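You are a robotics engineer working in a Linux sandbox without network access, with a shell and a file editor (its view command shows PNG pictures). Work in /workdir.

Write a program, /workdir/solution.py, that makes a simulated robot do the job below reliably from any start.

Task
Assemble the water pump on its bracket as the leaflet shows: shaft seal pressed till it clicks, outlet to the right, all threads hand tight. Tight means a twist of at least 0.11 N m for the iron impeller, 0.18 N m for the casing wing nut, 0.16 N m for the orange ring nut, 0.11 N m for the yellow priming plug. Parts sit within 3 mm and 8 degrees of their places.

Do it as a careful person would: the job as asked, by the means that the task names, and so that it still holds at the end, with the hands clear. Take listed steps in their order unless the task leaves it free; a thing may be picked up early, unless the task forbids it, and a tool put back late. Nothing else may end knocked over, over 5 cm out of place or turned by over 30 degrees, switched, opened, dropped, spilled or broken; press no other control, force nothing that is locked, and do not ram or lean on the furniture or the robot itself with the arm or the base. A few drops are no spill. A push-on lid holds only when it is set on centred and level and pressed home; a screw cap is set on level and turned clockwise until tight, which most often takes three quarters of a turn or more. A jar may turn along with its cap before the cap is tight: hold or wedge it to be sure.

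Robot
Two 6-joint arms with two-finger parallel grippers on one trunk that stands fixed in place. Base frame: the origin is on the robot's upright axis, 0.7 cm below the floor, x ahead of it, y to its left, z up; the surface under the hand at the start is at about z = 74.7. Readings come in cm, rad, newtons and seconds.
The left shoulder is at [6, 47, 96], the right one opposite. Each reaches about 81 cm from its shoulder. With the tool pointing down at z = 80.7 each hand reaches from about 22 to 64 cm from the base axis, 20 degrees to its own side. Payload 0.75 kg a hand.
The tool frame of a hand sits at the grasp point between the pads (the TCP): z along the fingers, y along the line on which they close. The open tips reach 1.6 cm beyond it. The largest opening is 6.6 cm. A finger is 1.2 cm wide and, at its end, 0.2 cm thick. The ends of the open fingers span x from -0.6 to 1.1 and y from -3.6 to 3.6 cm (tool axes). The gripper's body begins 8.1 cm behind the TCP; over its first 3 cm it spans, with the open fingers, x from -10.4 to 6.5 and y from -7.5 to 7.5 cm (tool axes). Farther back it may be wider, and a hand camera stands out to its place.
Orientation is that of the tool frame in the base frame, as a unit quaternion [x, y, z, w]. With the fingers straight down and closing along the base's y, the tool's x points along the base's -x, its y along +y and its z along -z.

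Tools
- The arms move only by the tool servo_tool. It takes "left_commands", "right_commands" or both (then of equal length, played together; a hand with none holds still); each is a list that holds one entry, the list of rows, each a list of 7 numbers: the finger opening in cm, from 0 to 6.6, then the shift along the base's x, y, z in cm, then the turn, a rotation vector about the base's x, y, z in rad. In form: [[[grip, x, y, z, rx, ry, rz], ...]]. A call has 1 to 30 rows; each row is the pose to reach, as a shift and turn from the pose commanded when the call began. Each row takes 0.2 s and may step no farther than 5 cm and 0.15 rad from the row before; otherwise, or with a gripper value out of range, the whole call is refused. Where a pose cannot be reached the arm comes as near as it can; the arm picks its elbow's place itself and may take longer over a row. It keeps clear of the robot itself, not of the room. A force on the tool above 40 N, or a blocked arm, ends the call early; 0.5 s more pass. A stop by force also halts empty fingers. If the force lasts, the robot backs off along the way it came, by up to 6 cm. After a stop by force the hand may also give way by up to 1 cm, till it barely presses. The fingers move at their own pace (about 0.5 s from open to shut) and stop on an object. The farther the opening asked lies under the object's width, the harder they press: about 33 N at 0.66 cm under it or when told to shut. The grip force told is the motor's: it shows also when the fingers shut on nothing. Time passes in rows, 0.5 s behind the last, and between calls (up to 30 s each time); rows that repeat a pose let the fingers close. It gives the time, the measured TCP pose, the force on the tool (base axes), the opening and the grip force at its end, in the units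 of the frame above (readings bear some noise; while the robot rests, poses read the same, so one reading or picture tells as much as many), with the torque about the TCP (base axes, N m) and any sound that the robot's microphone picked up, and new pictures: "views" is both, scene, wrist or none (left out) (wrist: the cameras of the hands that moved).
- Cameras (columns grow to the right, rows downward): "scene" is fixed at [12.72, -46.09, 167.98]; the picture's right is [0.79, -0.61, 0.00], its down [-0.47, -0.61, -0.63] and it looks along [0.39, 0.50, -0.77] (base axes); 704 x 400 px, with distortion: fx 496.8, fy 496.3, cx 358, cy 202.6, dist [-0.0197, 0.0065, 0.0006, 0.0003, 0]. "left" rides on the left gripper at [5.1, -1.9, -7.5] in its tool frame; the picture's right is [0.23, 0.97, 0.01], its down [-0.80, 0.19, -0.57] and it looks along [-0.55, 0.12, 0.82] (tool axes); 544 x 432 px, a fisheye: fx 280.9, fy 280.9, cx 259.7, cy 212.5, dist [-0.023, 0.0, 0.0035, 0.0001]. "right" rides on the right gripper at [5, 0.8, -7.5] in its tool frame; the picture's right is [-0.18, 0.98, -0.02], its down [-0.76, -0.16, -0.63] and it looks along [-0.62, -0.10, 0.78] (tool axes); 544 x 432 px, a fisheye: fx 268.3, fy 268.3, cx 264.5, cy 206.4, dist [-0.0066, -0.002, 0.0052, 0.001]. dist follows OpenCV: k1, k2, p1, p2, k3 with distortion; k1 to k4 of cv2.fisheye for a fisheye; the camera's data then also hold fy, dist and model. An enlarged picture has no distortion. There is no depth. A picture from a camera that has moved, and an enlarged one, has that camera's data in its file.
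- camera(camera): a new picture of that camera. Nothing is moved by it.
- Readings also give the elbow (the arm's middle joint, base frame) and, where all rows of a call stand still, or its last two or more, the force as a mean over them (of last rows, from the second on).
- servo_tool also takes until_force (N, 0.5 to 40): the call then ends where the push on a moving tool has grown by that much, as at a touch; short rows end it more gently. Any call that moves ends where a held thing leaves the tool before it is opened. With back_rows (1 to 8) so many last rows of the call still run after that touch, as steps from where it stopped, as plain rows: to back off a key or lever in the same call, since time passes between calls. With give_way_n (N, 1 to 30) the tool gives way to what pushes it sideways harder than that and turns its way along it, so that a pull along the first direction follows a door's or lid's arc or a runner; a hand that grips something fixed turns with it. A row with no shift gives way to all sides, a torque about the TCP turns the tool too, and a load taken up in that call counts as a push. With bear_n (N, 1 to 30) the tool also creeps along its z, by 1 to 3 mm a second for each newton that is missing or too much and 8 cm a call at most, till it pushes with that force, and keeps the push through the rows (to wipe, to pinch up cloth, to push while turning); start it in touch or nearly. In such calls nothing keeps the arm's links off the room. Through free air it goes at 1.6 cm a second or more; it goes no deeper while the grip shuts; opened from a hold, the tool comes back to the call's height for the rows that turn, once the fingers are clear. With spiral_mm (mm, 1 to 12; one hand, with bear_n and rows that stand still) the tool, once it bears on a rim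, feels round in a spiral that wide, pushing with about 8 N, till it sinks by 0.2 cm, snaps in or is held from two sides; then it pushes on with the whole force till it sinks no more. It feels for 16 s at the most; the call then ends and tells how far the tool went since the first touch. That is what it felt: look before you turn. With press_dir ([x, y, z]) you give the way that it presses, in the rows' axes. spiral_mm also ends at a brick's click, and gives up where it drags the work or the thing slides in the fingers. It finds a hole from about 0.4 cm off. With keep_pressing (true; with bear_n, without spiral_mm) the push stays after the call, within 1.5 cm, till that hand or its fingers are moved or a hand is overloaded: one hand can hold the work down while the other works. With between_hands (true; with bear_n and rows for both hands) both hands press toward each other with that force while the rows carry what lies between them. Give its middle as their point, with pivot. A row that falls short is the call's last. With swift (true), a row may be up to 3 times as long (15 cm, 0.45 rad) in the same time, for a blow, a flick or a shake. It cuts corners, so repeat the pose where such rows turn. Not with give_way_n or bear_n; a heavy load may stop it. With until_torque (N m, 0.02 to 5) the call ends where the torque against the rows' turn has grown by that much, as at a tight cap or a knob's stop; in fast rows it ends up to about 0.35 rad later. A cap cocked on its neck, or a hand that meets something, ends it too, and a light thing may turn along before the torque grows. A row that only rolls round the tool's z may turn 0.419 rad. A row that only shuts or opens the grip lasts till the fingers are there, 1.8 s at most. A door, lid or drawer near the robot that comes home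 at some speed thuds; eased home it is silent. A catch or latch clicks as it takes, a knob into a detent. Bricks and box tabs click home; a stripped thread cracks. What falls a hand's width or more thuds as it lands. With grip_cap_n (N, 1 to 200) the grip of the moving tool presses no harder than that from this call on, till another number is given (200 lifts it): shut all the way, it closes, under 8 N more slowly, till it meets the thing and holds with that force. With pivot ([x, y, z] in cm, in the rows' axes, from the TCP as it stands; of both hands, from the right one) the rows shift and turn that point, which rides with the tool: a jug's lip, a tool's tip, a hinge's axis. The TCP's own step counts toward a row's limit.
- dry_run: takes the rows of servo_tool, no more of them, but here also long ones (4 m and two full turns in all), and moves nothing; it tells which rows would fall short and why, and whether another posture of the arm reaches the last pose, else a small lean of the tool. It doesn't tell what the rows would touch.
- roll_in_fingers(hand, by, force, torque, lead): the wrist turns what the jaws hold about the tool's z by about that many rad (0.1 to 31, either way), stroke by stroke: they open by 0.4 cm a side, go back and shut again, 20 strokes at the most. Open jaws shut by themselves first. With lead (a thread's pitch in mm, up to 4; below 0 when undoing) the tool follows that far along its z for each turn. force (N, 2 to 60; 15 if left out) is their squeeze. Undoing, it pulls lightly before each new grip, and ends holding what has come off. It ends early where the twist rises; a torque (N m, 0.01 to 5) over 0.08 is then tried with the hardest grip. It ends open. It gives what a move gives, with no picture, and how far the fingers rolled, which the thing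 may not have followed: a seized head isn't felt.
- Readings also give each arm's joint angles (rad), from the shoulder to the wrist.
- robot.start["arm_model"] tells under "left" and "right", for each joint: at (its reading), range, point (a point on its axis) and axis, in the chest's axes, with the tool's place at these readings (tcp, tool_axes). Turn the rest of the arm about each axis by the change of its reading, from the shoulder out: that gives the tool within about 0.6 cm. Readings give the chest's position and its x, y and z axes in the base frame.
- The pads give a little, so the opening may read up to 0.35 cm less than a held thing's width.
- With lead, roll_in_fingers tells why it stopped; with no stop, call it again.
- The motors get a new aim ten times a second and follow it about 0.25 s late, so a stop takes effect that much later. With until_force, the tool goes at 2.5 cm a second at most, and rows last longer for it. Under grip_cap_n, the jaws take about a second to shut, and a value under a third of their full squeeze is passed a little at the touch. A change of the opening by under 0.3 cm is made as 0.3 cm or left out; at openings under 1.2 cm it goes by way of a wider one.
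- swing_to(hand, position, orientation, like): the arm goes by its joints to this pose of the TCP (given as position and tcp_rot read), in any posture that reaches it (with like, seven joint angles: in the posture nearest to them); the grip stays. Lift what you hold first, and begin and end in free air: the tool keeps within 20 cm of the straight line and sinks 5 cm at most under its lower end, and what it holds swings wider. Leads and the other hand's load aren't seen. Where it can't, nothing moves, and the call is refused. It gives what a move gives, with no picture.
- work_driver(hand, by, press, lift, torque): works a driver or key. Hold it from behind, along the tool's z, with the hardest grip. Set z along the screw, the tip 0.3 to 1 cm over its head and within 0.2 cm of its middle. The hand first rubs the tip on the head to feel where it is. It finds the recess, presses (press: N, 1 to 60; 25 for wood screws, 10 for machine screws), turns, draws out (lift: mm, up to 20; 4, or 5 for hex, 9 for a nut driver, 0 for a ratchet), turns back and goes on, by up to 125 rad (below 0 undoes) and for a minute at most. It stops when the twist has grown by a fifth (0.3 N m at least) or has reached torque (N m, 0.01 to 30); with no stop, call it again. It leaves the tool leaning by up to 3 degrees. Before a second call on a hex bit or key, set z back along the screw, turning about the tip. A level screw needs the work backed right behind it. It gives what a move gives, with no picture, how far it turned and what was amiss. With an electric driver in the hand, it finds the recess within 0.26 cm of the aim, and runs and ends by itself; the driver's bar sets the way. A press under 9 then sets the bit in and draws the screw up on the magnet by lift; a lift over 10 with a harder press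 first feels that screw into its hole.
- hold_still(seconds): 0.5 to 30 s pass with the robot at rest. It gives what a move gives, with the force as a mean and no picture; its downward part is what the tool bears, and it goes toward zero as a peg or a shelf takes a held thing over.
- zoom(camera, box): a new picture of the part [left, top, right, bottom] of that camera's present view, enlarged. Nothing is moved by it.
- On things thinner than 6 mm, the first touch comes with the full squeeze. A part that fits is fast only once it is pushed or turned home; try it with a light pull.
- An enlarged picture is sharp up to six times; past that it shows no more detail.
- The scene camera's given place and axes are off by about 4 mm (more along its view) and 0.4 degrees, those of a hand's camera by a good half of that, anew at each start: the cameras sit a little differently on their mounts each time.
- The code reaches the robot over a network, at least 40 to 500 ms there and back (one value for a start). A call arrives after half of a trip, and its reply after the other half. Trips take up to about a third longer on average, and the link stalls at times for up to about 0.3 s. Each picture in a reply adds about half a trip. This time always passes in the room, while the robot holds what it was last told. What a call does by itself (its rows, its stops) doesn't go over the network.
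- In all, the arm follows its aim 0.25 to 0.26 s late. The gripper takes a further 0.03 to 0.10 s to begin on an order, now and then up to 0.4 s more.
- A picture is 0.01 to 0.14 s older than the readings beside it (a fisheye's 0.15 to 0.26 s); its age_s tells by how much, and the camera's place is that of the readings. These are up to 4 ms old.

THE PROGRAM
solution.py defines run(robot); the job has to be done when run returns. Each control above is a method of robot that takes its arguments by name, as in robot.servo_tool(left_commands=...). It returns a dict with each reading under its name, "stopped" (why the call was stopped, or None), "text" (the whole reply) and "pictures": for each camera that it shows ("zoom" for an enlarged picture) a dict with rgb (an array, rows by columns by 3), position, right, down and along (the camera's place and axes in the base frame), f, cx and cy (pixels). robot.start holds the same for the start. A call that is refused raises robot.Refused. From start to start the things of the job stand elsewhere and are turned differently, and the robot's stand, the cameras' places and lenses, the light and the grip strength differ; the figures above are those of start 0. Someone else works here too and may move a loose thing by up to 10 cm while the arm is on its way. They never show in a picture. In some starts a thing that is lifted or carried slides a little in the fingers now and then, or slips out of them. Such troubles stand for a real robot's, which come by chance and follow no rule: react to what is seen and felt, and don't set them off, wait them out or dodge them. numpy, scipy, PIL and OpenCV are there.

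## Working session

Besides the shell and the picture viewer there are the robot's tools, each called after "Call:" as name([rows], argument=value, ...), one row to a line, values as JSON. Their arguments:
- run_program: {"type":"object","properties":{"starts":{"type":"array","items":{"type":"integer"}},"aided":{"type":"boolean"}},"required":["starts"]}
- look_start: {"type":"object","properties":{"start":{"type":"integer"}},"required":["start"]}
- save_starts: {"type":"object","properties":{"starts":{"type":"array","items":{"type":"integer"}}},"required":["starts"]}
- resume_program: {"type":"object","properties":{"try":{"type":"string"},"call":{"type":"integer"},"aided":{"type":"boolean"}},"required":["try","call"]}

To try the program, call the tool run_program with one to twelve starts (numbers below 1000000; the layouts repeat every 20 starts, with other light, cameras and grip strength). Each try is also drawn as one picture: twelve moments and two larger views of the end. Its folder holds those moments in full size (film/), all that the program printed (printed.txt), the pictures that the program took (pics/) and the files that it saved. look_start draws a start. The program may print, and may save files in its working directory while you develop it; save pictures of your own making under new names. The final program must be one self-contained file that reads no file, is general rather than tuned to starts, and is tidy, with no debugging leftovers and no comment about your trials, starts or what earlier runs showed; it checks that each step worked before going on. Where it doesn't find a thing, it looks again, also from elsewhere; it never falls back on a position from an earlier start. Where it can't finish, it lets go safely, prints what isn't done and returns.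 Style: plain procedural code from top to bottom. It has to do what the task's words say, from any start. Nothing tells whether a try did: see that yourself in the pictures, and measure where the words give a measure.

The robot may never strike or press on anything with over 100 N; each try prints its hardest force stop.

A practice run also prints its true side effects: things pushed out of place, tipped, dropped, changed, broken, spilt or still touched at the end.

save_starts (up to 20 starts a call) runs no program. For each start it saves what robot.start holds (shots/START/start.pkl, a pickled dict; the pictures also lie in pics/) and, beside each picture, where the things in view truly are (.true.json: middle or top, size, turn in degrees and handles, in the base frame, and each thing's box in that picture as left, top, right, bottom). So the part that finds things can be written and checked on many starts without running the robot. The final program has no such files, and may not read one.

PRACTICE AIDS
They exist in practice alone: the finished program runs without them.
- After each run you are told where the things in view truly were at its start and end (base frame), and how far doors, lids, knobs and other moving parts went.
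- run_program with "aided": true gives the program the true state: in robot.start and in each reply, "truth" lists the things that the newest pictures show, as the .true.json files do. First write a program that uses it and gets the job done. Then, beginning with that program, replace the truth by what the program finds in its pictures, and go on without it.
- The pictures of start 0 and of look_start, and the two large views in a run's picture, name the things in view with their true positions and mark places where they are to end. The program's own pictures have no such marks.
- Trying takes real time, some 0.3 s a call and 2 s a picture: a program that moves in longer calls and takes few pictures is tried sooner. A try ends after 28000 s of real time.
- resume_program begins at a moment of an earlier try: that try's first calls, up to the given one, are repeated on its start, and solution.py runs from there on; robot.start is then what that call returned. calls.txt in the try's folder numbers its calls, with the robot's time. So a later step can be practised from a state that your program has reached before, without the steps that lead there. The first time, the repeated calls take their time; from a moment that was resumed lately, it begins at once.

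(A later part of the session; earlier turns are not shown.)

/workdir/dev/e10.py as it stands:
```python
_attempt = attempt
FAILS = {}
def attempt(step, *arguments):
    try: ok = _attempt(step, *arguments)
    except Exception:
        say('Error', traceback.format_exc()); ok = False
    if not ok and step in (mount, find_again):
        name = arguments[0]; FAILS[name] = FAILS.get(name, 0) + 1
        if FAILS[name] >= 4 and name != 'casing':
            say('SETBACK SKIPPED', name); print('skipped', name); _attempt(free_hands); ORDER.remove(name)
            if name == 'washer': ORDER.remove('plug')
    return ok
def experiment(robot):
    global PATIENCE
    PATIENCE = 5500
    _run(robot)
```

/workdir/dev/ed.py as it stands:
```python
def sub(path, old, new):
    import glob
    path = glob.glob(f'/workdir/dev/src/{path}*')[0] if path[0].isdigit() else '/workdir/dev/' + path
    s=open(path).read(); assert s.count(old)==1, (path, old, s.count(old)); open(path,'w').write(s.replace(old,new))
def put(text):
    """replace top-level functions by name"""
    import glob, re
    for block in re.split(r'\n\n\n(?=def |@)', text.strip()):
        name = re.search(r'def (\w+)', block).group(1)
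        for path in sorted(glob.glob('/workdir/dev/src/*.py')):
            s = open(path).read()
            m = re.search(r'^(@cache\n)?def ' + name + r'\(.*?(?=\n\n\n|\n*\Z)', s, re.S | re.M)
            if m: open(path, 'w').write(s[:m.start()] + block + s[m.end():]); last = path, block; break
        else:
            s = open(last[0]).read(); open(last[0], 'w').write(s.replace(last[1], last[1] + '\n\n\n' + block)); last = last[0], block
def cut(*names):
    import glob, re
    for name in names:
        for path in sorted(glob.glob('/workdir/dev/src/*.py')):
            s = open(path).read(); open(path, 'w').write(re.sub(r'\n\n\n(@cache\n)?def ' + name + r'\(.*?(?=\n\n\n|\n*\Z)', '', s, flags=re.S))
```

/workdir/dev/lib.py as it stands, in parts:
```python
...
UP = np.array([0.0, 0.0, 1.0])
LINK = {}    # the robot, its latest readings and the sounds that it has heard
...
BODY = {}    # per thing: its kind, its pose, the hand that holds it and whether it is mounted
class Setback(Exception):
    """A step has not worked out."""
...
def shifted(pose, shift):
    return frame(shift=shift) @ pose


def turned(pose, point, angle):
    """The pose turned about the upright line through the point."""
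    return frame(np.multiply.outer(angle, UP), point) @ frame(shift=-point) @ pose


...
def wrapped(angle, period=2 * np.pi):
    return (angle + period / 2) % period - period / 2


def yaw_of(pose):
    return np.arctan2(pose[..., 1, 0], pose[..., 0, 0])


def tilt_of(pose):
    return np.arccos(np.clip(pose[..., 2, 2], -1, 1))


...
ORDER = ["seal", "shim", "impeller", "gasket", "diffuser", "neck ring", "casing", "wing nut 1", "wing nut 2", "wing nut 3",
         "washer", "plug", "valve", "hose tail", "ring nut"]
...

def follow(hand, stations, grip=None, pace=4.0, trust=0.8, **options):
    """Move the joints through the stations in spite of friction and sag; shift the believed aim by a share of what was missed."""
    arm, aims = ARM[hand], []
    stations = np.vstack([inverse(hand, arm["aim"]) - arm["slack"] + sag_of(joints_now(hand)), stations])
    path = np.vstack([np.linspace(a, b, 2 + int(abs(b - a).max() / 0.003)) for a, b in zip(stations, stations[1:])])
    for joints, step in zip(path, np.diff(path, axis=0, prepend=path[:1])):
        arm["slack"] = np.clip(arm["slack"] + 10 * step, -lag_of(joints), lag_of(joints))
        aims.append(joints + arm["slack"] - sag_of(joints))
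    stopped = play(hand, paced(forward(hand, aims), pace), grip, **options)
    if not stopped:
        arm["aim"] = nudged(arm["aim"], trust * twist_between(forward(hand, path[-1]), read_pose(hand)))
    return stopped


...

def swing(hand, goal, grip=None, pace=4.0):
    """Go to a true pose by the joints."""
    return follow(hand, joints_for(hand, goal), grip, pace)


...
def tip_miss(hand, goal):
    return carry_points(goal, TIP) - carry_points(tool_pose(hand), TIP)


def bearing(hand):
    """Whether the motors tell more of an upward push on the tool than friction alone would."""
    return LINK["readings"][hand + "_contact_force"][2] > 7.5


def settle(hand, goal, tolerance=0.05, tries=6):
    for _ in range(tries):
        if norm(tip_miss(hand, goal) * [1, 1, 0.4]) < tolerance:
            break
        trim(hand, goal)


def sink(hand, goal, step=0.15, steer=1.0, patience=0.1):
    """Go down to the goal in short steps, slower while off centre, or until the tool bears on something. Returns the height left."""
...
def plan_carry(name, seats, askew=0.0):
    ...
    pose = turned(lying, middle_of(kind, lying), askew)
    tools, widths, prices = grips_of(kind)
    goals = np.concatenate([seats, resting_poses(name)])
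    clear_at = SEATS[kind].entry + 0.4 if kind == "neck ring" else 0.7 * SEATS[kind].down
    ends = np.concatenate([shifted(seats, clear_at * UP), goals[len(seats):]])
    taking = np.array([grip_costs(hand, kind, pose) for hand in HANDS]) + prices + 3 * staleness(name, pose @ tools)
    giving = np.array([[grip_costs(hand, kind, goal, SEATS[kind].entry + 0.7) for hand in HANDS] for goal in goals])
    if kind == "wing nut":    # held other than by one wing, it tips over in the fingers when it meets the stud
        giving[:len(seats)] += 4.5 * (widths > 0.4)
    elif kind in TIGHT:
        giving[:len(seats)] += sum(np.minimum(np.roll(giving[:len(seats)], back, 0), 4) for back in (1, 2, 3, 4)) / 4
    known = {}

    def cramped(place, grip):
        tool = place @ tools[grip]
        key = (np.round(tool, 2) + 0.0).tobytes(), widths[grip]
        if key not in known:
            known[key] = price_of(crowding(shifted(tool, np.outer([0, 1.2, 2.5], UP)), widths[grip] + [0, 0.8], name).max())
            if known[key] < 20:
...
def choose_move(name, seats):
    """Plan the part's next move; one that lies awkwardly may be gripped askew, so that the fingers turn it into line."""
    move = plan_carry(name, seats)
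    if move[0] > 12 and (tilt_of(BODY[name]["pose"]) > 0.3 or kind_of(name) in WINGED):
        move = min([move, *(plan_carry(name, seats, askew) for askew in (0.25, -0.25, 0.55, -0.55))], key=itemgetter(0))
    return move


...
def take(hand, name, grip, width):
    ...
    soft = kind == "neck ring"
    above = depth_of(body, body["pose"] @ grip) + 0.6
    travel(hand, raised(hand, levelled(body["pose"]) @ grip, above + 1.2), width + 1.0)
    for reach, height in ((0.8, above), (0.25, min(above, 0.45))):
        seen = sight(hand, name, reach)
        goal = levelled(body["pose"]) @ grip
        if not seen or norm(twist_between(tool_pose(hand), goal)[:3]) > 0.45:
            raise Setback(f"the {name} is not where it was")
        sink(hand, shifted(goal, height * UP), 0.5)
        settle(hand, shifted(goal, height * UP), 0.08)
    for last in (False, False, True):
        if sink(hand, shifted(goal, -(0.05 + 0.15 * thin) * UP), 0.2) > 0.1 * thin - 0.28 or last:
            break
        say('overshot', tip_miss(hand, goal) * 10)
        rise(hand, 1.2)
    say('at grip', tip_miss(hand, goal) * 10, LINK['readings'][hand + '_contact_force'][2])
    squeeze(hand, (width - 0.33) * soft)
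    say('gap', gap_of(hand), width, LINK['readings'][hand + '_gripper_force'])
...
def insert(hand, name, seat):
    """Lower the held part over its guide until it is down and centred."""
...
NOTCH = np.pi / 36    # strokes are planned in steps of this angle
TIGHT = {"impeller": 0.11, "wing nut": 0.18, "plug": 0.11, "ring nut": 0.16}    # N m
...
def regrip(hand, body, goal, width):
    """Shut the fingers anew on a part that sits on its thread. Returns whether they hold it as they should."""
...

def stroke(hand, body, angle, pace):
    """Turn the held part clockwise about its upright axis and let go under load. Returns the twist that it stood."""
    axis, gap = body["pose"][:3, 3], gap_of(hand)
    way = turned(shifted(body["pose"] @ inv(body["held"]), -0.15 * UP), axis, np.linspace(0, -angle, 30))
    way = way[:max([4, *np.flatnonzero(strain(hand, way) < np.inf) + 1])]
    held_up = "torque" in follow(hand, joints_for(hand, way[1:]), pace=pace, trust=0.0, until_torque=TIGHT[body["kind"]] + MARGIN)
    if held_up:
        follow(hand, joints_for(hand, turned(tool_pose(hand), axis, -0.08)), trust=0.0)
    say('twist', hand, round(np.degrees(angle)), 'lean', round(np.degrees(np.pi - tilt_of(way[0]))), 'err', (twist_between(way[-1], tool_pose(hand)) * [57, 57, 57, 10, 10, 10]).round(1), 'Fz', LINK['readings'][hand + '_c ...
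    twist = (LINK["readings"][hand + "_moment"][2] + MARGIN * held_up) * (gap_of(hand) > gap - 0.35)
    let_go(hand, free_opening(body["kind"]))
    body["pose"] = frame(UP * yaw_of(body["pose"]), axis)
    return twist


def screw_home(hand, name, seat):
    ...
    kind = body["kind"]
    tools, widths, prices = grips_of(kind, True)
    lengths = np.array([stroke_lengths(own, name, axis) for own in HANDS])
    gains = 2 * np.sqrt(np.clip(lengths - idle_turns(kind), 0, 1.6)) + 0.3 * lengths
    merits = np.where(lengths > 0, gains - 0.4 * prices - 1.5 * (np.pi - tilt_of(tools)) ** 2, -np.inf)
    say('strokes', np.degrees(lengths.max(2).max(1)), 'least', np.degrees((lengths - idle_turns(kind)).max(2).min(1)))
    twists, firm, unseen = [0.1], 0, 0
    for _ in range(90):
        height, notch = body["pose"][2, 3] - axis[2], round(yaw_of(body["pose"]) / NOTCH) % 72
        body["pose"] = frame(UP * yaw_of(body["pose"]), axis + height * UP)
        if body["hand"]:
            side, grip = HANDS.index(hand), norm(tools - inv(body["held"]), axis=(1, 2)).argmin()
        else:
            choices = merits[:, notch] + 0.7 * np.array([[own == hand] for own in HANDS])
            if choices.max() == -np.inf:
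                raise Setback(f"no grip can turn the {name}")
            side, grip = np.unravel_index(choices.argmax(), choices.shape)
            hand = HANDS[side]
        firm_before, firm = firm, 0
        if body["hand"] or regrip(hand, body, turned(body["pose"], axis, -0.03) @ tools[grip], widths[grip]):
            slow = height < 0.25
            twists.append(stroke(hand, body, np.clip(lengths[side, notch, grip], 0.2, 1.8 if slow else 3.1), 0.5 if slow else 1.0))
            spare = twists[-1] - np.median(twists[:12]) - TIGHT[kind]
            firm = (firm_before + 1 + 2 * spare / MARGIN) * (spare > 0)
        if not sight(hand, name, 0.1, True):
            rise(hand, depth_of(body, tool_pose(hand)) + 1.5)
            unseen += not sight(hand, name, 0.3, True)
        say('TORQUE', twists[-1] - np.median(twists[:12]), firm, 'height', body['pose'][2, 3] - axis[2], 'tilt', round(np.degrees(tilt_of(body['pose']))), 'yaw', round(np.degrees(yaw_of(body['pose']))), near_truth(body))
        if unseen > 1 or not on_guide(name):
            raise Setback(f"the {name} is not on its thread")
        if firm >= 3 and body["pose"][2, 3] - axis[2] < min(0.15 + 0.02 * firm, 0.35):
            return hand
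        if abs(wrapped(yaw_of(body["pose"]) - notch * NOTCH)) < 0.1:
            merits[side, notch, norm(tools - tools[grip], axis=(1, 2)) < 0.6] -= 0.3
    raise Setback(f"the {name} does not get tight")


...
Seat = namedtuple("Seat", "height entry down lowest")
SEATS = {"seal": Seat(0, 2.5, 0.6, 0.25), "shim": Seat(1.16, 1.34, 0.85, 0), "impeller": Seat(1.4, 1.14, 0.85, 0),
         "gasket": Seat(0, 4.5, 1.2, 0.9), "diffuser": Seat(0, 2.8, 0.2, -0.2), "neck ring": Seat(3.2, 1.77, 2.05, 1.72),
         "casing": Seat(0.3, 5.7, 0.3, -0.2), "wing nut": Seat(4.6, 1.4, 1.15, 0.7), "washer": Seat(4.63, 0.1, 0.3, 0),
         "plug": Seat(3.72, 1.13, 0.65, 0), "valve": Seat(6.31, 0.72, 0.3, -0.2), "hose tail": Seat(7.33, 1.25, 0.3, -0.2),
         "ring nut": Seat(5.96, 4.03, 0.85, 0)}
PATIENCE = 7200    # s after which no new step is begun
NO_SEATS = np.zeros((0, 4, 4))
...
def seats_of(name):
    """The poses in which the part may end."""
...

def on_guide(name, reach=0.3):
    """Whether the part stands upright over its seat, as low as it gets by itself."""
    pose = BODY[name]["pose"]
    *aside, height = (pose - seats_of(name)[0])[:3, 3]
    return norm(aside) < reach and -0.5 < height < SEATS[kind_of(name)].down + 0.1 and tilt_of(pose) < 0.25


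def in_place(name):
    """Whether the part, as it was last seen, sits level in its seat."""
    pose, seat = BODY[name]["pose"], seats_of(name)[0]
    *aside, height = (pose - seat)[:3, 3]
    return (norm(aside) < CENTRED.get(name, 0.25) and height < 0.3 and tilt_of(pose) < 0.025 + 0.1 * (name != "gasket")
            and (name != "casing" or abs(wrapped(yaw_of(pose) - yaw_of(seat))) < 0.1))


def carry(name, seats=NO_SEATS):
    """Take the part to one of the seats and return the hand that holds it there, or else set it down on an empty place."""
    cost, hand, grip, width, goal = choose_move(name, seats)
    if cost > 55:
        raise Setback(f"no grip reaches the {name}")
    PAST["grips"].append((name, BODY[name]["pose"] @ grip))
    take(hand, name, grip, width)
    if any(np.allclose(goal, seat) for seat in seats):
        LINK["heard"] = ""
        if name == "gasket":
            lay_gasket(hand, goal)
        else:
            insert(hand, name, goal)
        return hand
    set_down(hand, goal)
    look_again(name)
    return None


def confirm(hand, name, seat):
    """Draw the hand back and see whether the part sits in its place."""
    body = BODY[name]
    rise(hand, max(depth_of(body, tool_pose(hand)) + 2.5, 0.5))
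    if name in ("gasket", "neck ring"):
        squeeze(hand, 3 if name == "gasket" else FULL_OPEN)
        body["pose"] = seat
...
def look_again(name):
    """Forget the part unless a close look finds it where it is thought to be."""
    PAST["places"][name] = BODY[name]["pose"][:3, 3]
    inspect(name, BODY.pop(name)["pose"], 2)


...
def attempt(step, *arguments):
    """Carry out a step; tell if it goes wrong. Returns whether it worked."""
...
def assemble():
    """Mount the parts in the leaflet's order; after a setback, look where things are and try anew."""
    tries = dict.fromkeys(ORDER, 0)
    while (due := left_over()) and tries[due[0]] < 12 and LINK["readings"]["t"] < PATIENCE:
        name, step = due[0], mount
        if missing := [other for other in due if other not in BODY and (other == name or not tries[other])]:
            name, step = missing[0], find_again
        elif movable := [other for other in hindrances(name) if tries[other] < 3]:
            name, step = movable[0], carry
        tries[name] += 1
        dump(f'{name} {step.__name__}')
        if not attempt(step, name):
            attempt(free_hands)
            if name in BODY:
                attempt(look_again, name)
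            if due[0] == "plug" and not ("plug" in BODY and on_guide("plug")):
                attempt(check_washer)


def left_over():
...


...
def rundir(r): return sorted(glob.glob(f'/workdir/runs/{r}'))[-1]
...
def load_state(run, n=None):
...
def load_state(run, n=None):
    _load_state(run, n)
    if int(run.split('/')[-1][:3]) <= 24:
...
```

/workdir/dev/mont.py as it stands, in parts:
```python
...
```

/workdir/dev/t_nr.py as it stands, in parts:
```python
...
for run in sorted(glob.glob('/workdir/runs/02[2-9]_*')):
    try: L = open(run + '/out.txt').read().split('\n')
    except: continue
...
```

View /workdir/dev/m.png

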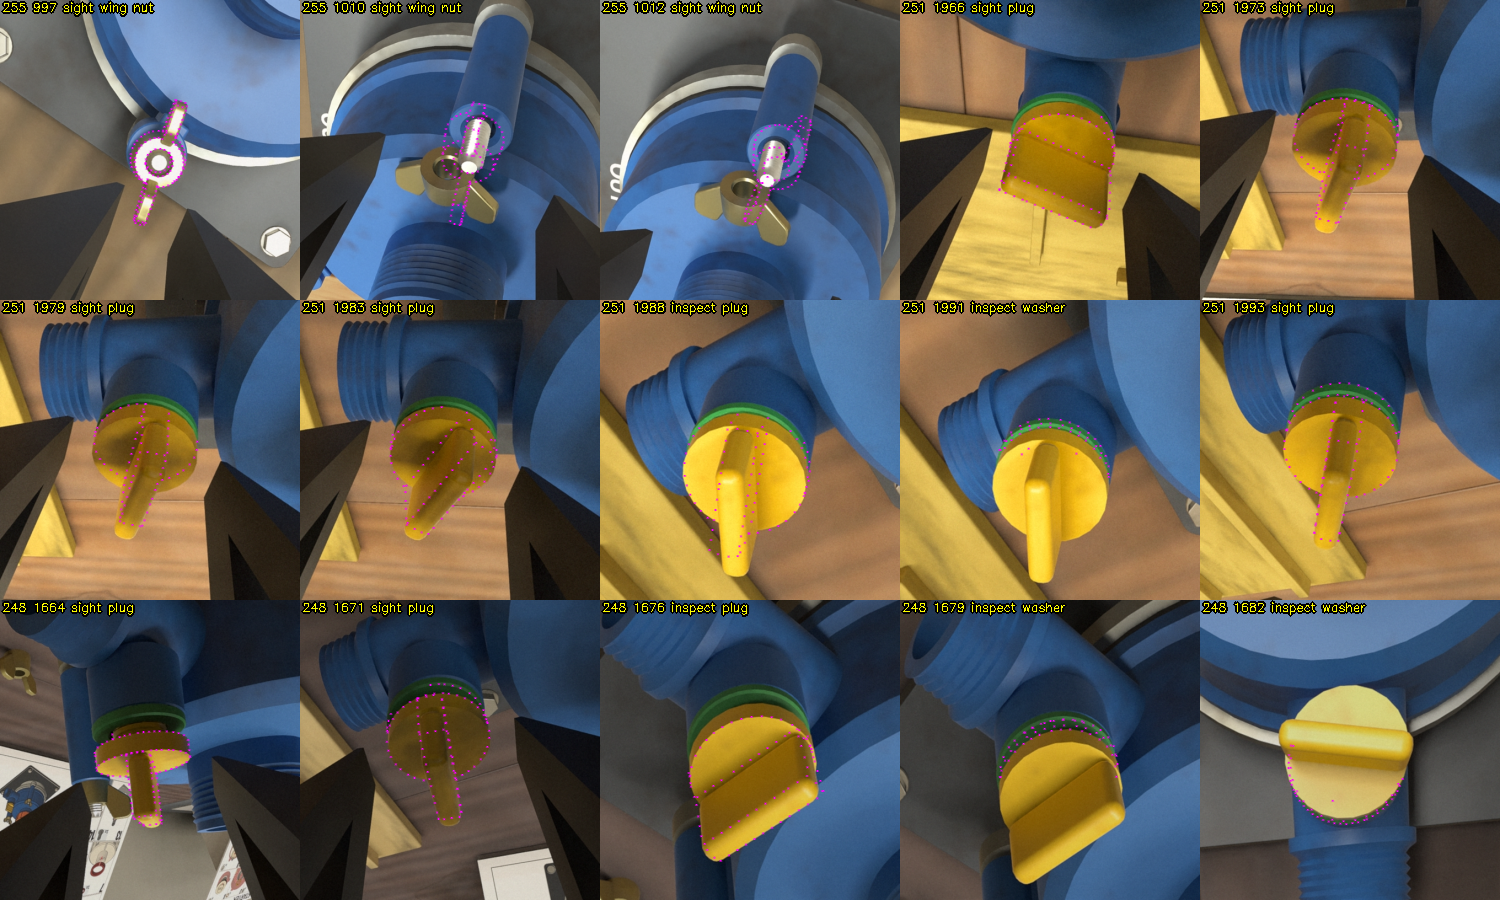

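```bash
cd /workdir/dev && cp -r src src_028 && python3 - <<'E'
import glob,re
for part in ('plug','impeller','wing nut 1','wing nut 2','wing nut 3'):
  print(part, end=': ')
  for run in sorted(glob.glob('/workdir/runs/02[68]_*')):
    t=open(run+'/out.txt').read(); i=t.find(f'STATE {part} mount')
    if i<0: continue
    t=t[i:]; j=t.find('strokes')
    print(','.join(re.findall(r'down .*\n.*off \[.* (\S+) *\]', t[:j])[-4:]), '>', *re.findall(r'height (\S+)', t[j:])[:1], end=' | ')
  print()
E
cat > /tmp/e.py <<'E'
import sys; sys.path.insert(0,'/workdir/dev')
from ed import *
sub('20', 'def follow(hand, stations, grip=None, pace=4.0,', 'def follow(hand, stations, grip=None, pace=3.5,')
sub('20', 'def swing(hand, goal, grip=None, pace=4.0)', 'def swing(hand, goal, grip=None, pace=3.5)')
sub('20', 'abs(b - a).max() / 0.003', 'abs(b - a).max() / 0.0012')
sub('20', '''def bearing(hand):
    """Whether the motors tell more of an upward push on the tool than friction alone would."""
    return LINK["readings"][hand + "_contact_force"][2] > 7.5
''', '''def bearing(hand, force=0.0):
    """Whether the motors tell of an upward push on the tool that is more than friction and that force."""
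    return LINK["readings"][hand + "_contact_force"][2] > 7.5 + force
''')
sub('20', 'if norm(tip_miss(hand, goal) * [1, 1, 0.4]) < tolerance:', 'if norm(tip_miss(hand, goal) * [1, 1, 0.4]) < tolerance or bearing(hand, 9):')
sub('45', '''        sink(hand, shifted(goal, height * UP), 0.5)
        settle''', '''        if sink(hand, shifted(goal, height * UP), 0.5) > 0.6 and bearing(hand, 4):
            raise Setback(f"something bars the way to the {name}")
        settle''')
sub('40', '''        giving[:len(seats)] += 4.5 * (widths > 0.4)
''', '''        giving[:len(seats)] += 4.5 * (widths > 0.4)
        taking += 30 * abs(askew) * (widths > 2)
''')
sub('60', '"ring nut": Seat(5.96, 4.03, 0.85, 0)', '"ring nut": Seat(5.96, 4.03, 0.98, 0)')
put('''def on_guide(name, reach=0.3):
    """Whether the part stands upright over its seat, as low as it gets by itself; deep on a thread it cannot be otherwise."""
    kind, pose = BODY[name]["kind"], BODY[name]["pose"]
    *aside, height = (pose - seats_of(name)[0])[:3, 3]
    leeway = np.clip(SEATS[kind].down - height, 0, 0.3) * (kind in TIGHT)
    return norm(aside) < reach + leeway and -0.5 < height < SEATS[kind].down + 0.1 and tilt_of(pose) < 0.25 + leeway


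def cost_if(name, supposed, planner=choose_move):
    """How hard the part would be to take if other parts were at the supposed poses."""
    actual = {other: BODY[other] for other in supposed if other in BODY and other != name}
    BODY.update({other: dict(body, pose=supposed[other]) for other, body in actual.items()})
    cost = planner(name, NO_SEATS)[0]
    BODY.update(actual)
    return min(cost, 60)


def hindrances(name):
    """Loose parts that are better moved first: they bar the way to this one, or the growing pump would bar the way to them."""
    def near(other):
        return [part for part in left_over()[1:] if part in BODY and norm((BODY[part]["pose"] - BODY[other]["pose"])[:3, 3]) < 20]

    seats, cost = seats_of(name), cost_if(name, {})
    found = [other for other in near(name) if cost > 15 and cost_if(name, {other: np.eye(4)}) + cost_if(other, {}) < cost - 8]
    if name == "seal" or name == "casing" and np.allclose(choose_move(name, seats)[-1], seats[0]):
        inner = {part: seats_of(part)[0] for part in ORDER[:ORDER.index("casing")]}
        pump = inner | {part: seats_of(part)[0] for part in ("casing", "hose tail")}
        for other in [other for other in near("bracket") if ORDER.index(other) > ORDER.index("casing")]:
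            now = cost_if(other, {})
            if now < cost_if(other, pump, plan_carry) - 2 and (name == "casing" or now > 18 or now < cost_if(other, inner) - 1.5):
                found.append(other)
    return found


def check_washer():
    """The washer lies loose until the plug is through it: unless the plug may hide it, see that it is still in its place."""
    if "plug" in BODY and norm((BODY["plug"]["pose"] - seats_of("plug")[0])[:3, 3]) > 1.0:
        look_again("washer")
        if "washer" in BODY:
            BODY["washer"]["mounted"] = on_guide("washer", 0.38)
''')
sub('60', '''        if not attempt(step, name):
            attempt(free_hands)
            if name in BODY:
                attempt(look_again, name)
            if due[0] == "plug" and not ("plug" in BODY and on_guide("plug")):
                attempt(check_washer)
''', '''        worked = attempt(step, name)
        if not worked:
            attempt(free_hands)
            if name in BODY:
                attempt(look_again, name)
        if name == due[0] == "plug" and (step is find_again or not worked):
            attempt(check_washer)
''')
sub('50', 'def stroke(hand, body, angle, pace):', 'def stroke(hand, body, angle, pace, press):')
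sub('50', 'inv(body["held"]), -0.15 * UP), axis', 'inv(body["held"]), -press * UP), axis')
sub('50', 'height, notch = body["pose"][2, 3] - axis[2], round', 'height, notch = max(body["pose"][2, 3] - axis[2], 0), round')
sub('50', '''        firm_before, firm = firm, 0
        if body["hand"] or regrip(hand, body, turned(body["pose"], axis, -0.03) @ tools[grip], widths[grip]):
            slow = height < 0.25
            twists.append(stroke(hand, body, np.clip(lengths[side, notch, grip], 0.2, 1.8 if slow else 3.1), 0.5 if slow else 1.0))
''', '''        firm_before, firm, slow = firm, 0, height < 0.25
        press = 0.45 if len(twists) == 1 and not body["hand"] else 0.15    # until the thread has caught, the part can be lifted off
        if body["hand"] or regrip(hand, body, turned(body["pose"], axis, -0.03) @ tools[grip], widths[grip]):
            twists.append(stroke(hand, body, np.clip(lengths[side, notch, grip], 0.2, 1.8 if slow else 3.1), 0.5 if slow else 1.0, press))
''')
sub('50', '''        if abs(wrapped(yaw_of(body["pose"]) - notch * NOTCH)) < 0.1:
            merits[side, notch, norm(tools - tools[grip], axis=(1, 2)) < 0.6] -= 0.3
''', '''        if abs(wrapped(yaw_of(body["pose"]) - notch * NOTCH, np.pi if slow else 2 * np.pi)) < 0.2:
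            merits[side] -= 0.3 * (norm(tools - tools[grip], axis=(1, 2)) < 0.6) + 0.3 * (abs(widths - widths[grip]) < 0.1)
''')
E
python3 /tmp/e.py && ./b e10 && cat > t.py <<'E'
from lib import *
import lib, sys
lib.say = lambda *a: None
for r in sys.argv[1:]:
    run = rundir(r.replace(':', '_start'))
    st = [(int(l.split()[0][1:]), l.split('STATE')[1].strip()) for l in open(run + '/out.txt') if 'STATE' in l]
    out = []
    for n, tag in [st[0], [s for s in st if s[1] == 'casing mount'][-1]]:
        load_state(run, n); t = time.time(); out.append((left_over()[0], hindrances(left_over()[0]), round(time.time() - t)))
    print(r, out, [s for s in st if 'carry' in s[1]], flush=True)
E
(python3 t.py 028:248 028:243 028:246 028:251 028:252 026:200 026:201 026:202 026:204 026:205 > o0 2>&1 &  python3 t.py 028:254 028:255 028:256 028:258 028:259 026:207 026:209 026:210 026:213 026:217 > o1 2>&1; wait); cat o0 o1
```

```text
plug: 10.1,10.2,1.1 > 0.25 | 10.9,5.4 > 0.55 | 5.5 > 0.50 | 10.9,5.7 > 0.55 | 4.2 > 0.38 | 3.2 > 0.24 | 4.5 > 0.41 | 10.6,1.8,6.5,3.5 > 0.26 | 4.2 > 0.31 | 10.4,10.2,10.1,4.8 > 0.45 | 4.1 > 0.34 | 11.1,4.5 > 0.46 | 11.,3.9 > 0.37 | 11.1,8.2,5.1 > 0.50 | 3.4 > 0.38 | 4.5 > 0.43 | 8.2,4.8 > 0.39 | 3.2 > 0.43 | 4. > 0.35 | 3.9 > 0.34 | 
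impeller: 6.3 > 0.59 | 5.5 > 0.51 | 6.7 > 0.67 | 5.7 > 0.51 | 4.9 > 0.45 | 5.4 > 0.52 | 6. > 0.58 | 6.4 > 0.61 | 5.5 > 0.50 | 6.1 > 0.61 | 5.6 > 0.50 | 6.6 > 0.65 | 5.8 > 0.59 | 5.7 > 0.51 | 5.4 > 0.53 | 6.5 > 0.62 | 6.5 > 0.63 | 6.5 > 0.65 | 5.9 > 0.55 | 7. > 0.61 | 
wing nut 1: 8.5 > 0.71 | 5.2 > 0.54 | 7.5 > 0.74 | 5.6 > 0.58 | 9.6 > 0.83 | 13.6,12.,13.5,6.7 > 0.66 | 14.3,12.8,4.4 > 0.56 | 18.1 > 0.50 | 12.6,12.9,13.2,6.3 > 0.58 | 5.5 > 0.50 | 6.8,6.9 > 0.57 | 12.2,8.5 > 0.47 | 10.6,7.4 > 0.62 | 10.4,7.1 > 0.73 | 8.8,6.2 > 0.61 | 9.6,7.1 > 0.60 | 8.3,6.5 > 0.56 | 12.3,7.6 > 0.71 | 11.9,7.2 > 0.54 | 13.7,7.2 > 0.58 | 
wing nut 2: 11.2 > 1.25 | 4.6 > 0.53 | 6.9 > 0.63 | 5.2 > 0.46 | 12.1,5.1 > 0.49 | 5.5 > 0.57 | 12.8,4.4 > 0.56 | 4.9 > 0.49 | 5.3 > 0.61 | 11.3,4.3 > 0.37 | 9.9,6.6 > 0.49 | 11.,6.4 > 0.41 | 11.5,7.8 > 0.79 | 12.9,8.8 > 0.65 | 11.4,6.6 > 0.45 | 12.1,7.6 > 0.43 | 9.6,6.5 > 0.46 | 11.,5.8 > 0.68 | 12.3,8.2 > 0.51 | 10.4,7.1 > 0.46 | 
wing nut 3: 7. > 0.65 | 5.9 > 0.58 | 8.4 > 0.83 | 5.8 > 0.55 | 4.9 > 0.43 | 6.5 > 0.65 | 13.3,5.1 > 0.54 | 12.1,4.9 > 0.52 | 9.7 > 0.61 |  > 0.47 | 10.1,5.5 > 0.51 | 11.2,7.3 > 0.55 | 2.,11.,3.9 > 0.37 | 11.7,7.7 > 0.70 | 10.,7. > 0.57 | 11.6,6.8 > 0.57 | 12.,5.9 > 0.52 | 10.3,6.7 > 0.67 | 10.,6.5 > 0.57 | 10.4,11.9 > 0.53 | 
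028:248 [('seal', ['wing nut 3'], 3), ('casing', ['wing nut 3'], 3)] []
028:243 [('seal', [], 0), ('casing', [], 2)] []
028:246 [('seal', [], 2), ('casing', [], 4)] [(1002, 'wing nut 3 carry')]
028:251 [('seal', [], 4), ('casing', [], 3)] [(691, 'plug carry')]
028:252 [('seal', [], 4), ('casing', [], 5)] []
026:200 [('seal', [], 1), ('casing', [], 2)] []
026:201 [('seal', [], 3), ('casing', [], 1)] [(611, 'wing nut 2 carry')]
026:202 [('seal', [], 1), ('casing', [], 2)] []
026:204 [('seal', [], 3), ('casing', [], 4)] []
026:205 [('seal', [], 2), ('casing', [], 3)] []
028:254 [('seal', [], 4), ('casing', [], 2)] [(758, 'plug carry')]
028:255 [('seal', [], 2), ('casing', [], 2)] []
028:256 [('seal', [], 2), ('casing', [], 3)] []
028:258 [('seal', [], 1), ('casing', [], 2)] []
028:259 [('seal', [], 2), ('casing', [], 4)] []
026:207 [('seal', ['plug'], 5), ('casing', ['plug'], 4)] []
026:209 [('seal', [], 3), ('casing', [], 4)] []
026:210 [('seal', [], 3), ('casing', [], 2)] [(747, 'plug carry')]
026:213 [('seal', [], 0), ('casing', [], 1)] []
026:217 [('seal', [], 2), ('casing', [], 2)] [(193, 'plug carry')]
```

```bash
cd /workdir/dev && sed -i 's/"plug": Seat(3.72, 1.13, 0.65, 0)/"plug": Seat(3.72, 1.13, 0.68, 0)/' src/60_job.py && ./b e10 && cat > t.py <<'E'
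from lib import *
import lib, sys
lib.say = lambda *a: None
for r in sys.argv[1:]:
    run = rundir(r.replace(':', '_start'))
    load_state(run)
    inner = {part: seats_of(part)[0] for part in ORDER[:ORDER.index("casing")]}
    pump = inner | {part: seats_of(part)[0] for part in ("casing", "hose tail")}
    out = []
    for other in ORDER[7:]:
        if other in BODY and norm((BODY[other]['pose'] - BODY['bracket']['pose'])[:3, 3]) < 20:
            c = [cost_if(other, {}), cost_if(other, inner), cost_if(other, pump), cost_if(other, pump, plan_carry)]
            if max(c) > 6: out.append((other, np.round(c, 1).tolist()))
    print(r, out, flush=True)
E
(python3 t.py 028:248 028:243 028:246 028:251 028:252 026:200 026:201 026:202 026:204 026:205 > o0 2>&1 &  python3 t.py 028:254 028:255 028:256 028:258 028:259 026:207 026:209 026:210 026:213 026:217 > o1 2>&1; wait); cat o0 o1; ./lg 026:217 'plan plug|SETB|STATE plug' | head; ./lg 026:207 'plan plug|SETB|STATE plug' | head
```

```text
028:248 [('wing nut 3', [7.5, 10.1, 12.4, 25.6])]
028:243 []
028:246 [('wing nut 3', [1.4, 1.4, 16.6, 29.4])]
028:251 [('plug', [6.5, 6.4, 11.9, 22.1])]
028:252 []
026:200 []
026:201 [('wing nut 2', [4.1, 4.1, 25.8, 28.6])]
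026:202 []
026:204 []
026:205 []
028:254 [('plug', [6.6, 5.1, 10.2, 10.2])]
028:255 []
028:256 []
028:258 []
028:259 []
026:207 [('plug', [7.5, 9.6, 15.1, 16.3])]
026:209 []
026:210 [('plug', [2.3, 2.5, 6.6, 6.6])]
026:213 []
026:217 [('wing nut 3', [7.0, 6.2, 6.2, 6.2]), ('plug', [19.5, 16.3, 20.7, 20.7])]
== 026_start217
193 STATE plug carry
1286 SETBACK the wing nut 3 has turned in the fingers
1453 STATE plug mount
1453 plan plug .00 ('right', True, ([49., 40]), (2.1)) 6.18 
1464 SETBACK the plug is not where it was
1472 STATE plug mount
1472 plan plug .00 ('right', True, ([39., 52.]), (2.1)) 6.73 
1494 SETBACK the fingers have missed the plug
1505 STATE plug find_again
== 026_start207
642 SETBACK the neck ring is not seen in the fingers
1796 SETBACK the washer is not where it was
1913 STATE plug mount
1913 plan plug .00 ('right', False, ([20., 20]), (3.0)) 15.31 
1913 plan plug .25 ('right', False, ([19., 19.]), (2.2)) 13.69 
1913 plan plug -.25 ('right', False, ([25., 25.]), (3.0)) 15.53 
1913 plan plug .55 ('right', False, ([19., 19.]), (2.2)) 11.65 
1913 plan plug -.55 ('right', False, ([19., 19.]), (2.7)) 13.75 
1970 STATE plug mount
```

```bash
cd /workdir/dev && sed -i 's/FAILS\[name\] >= 4/FAILS[name] >= 6/' e10.py && ./b e10
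```

```text
(no output)
```

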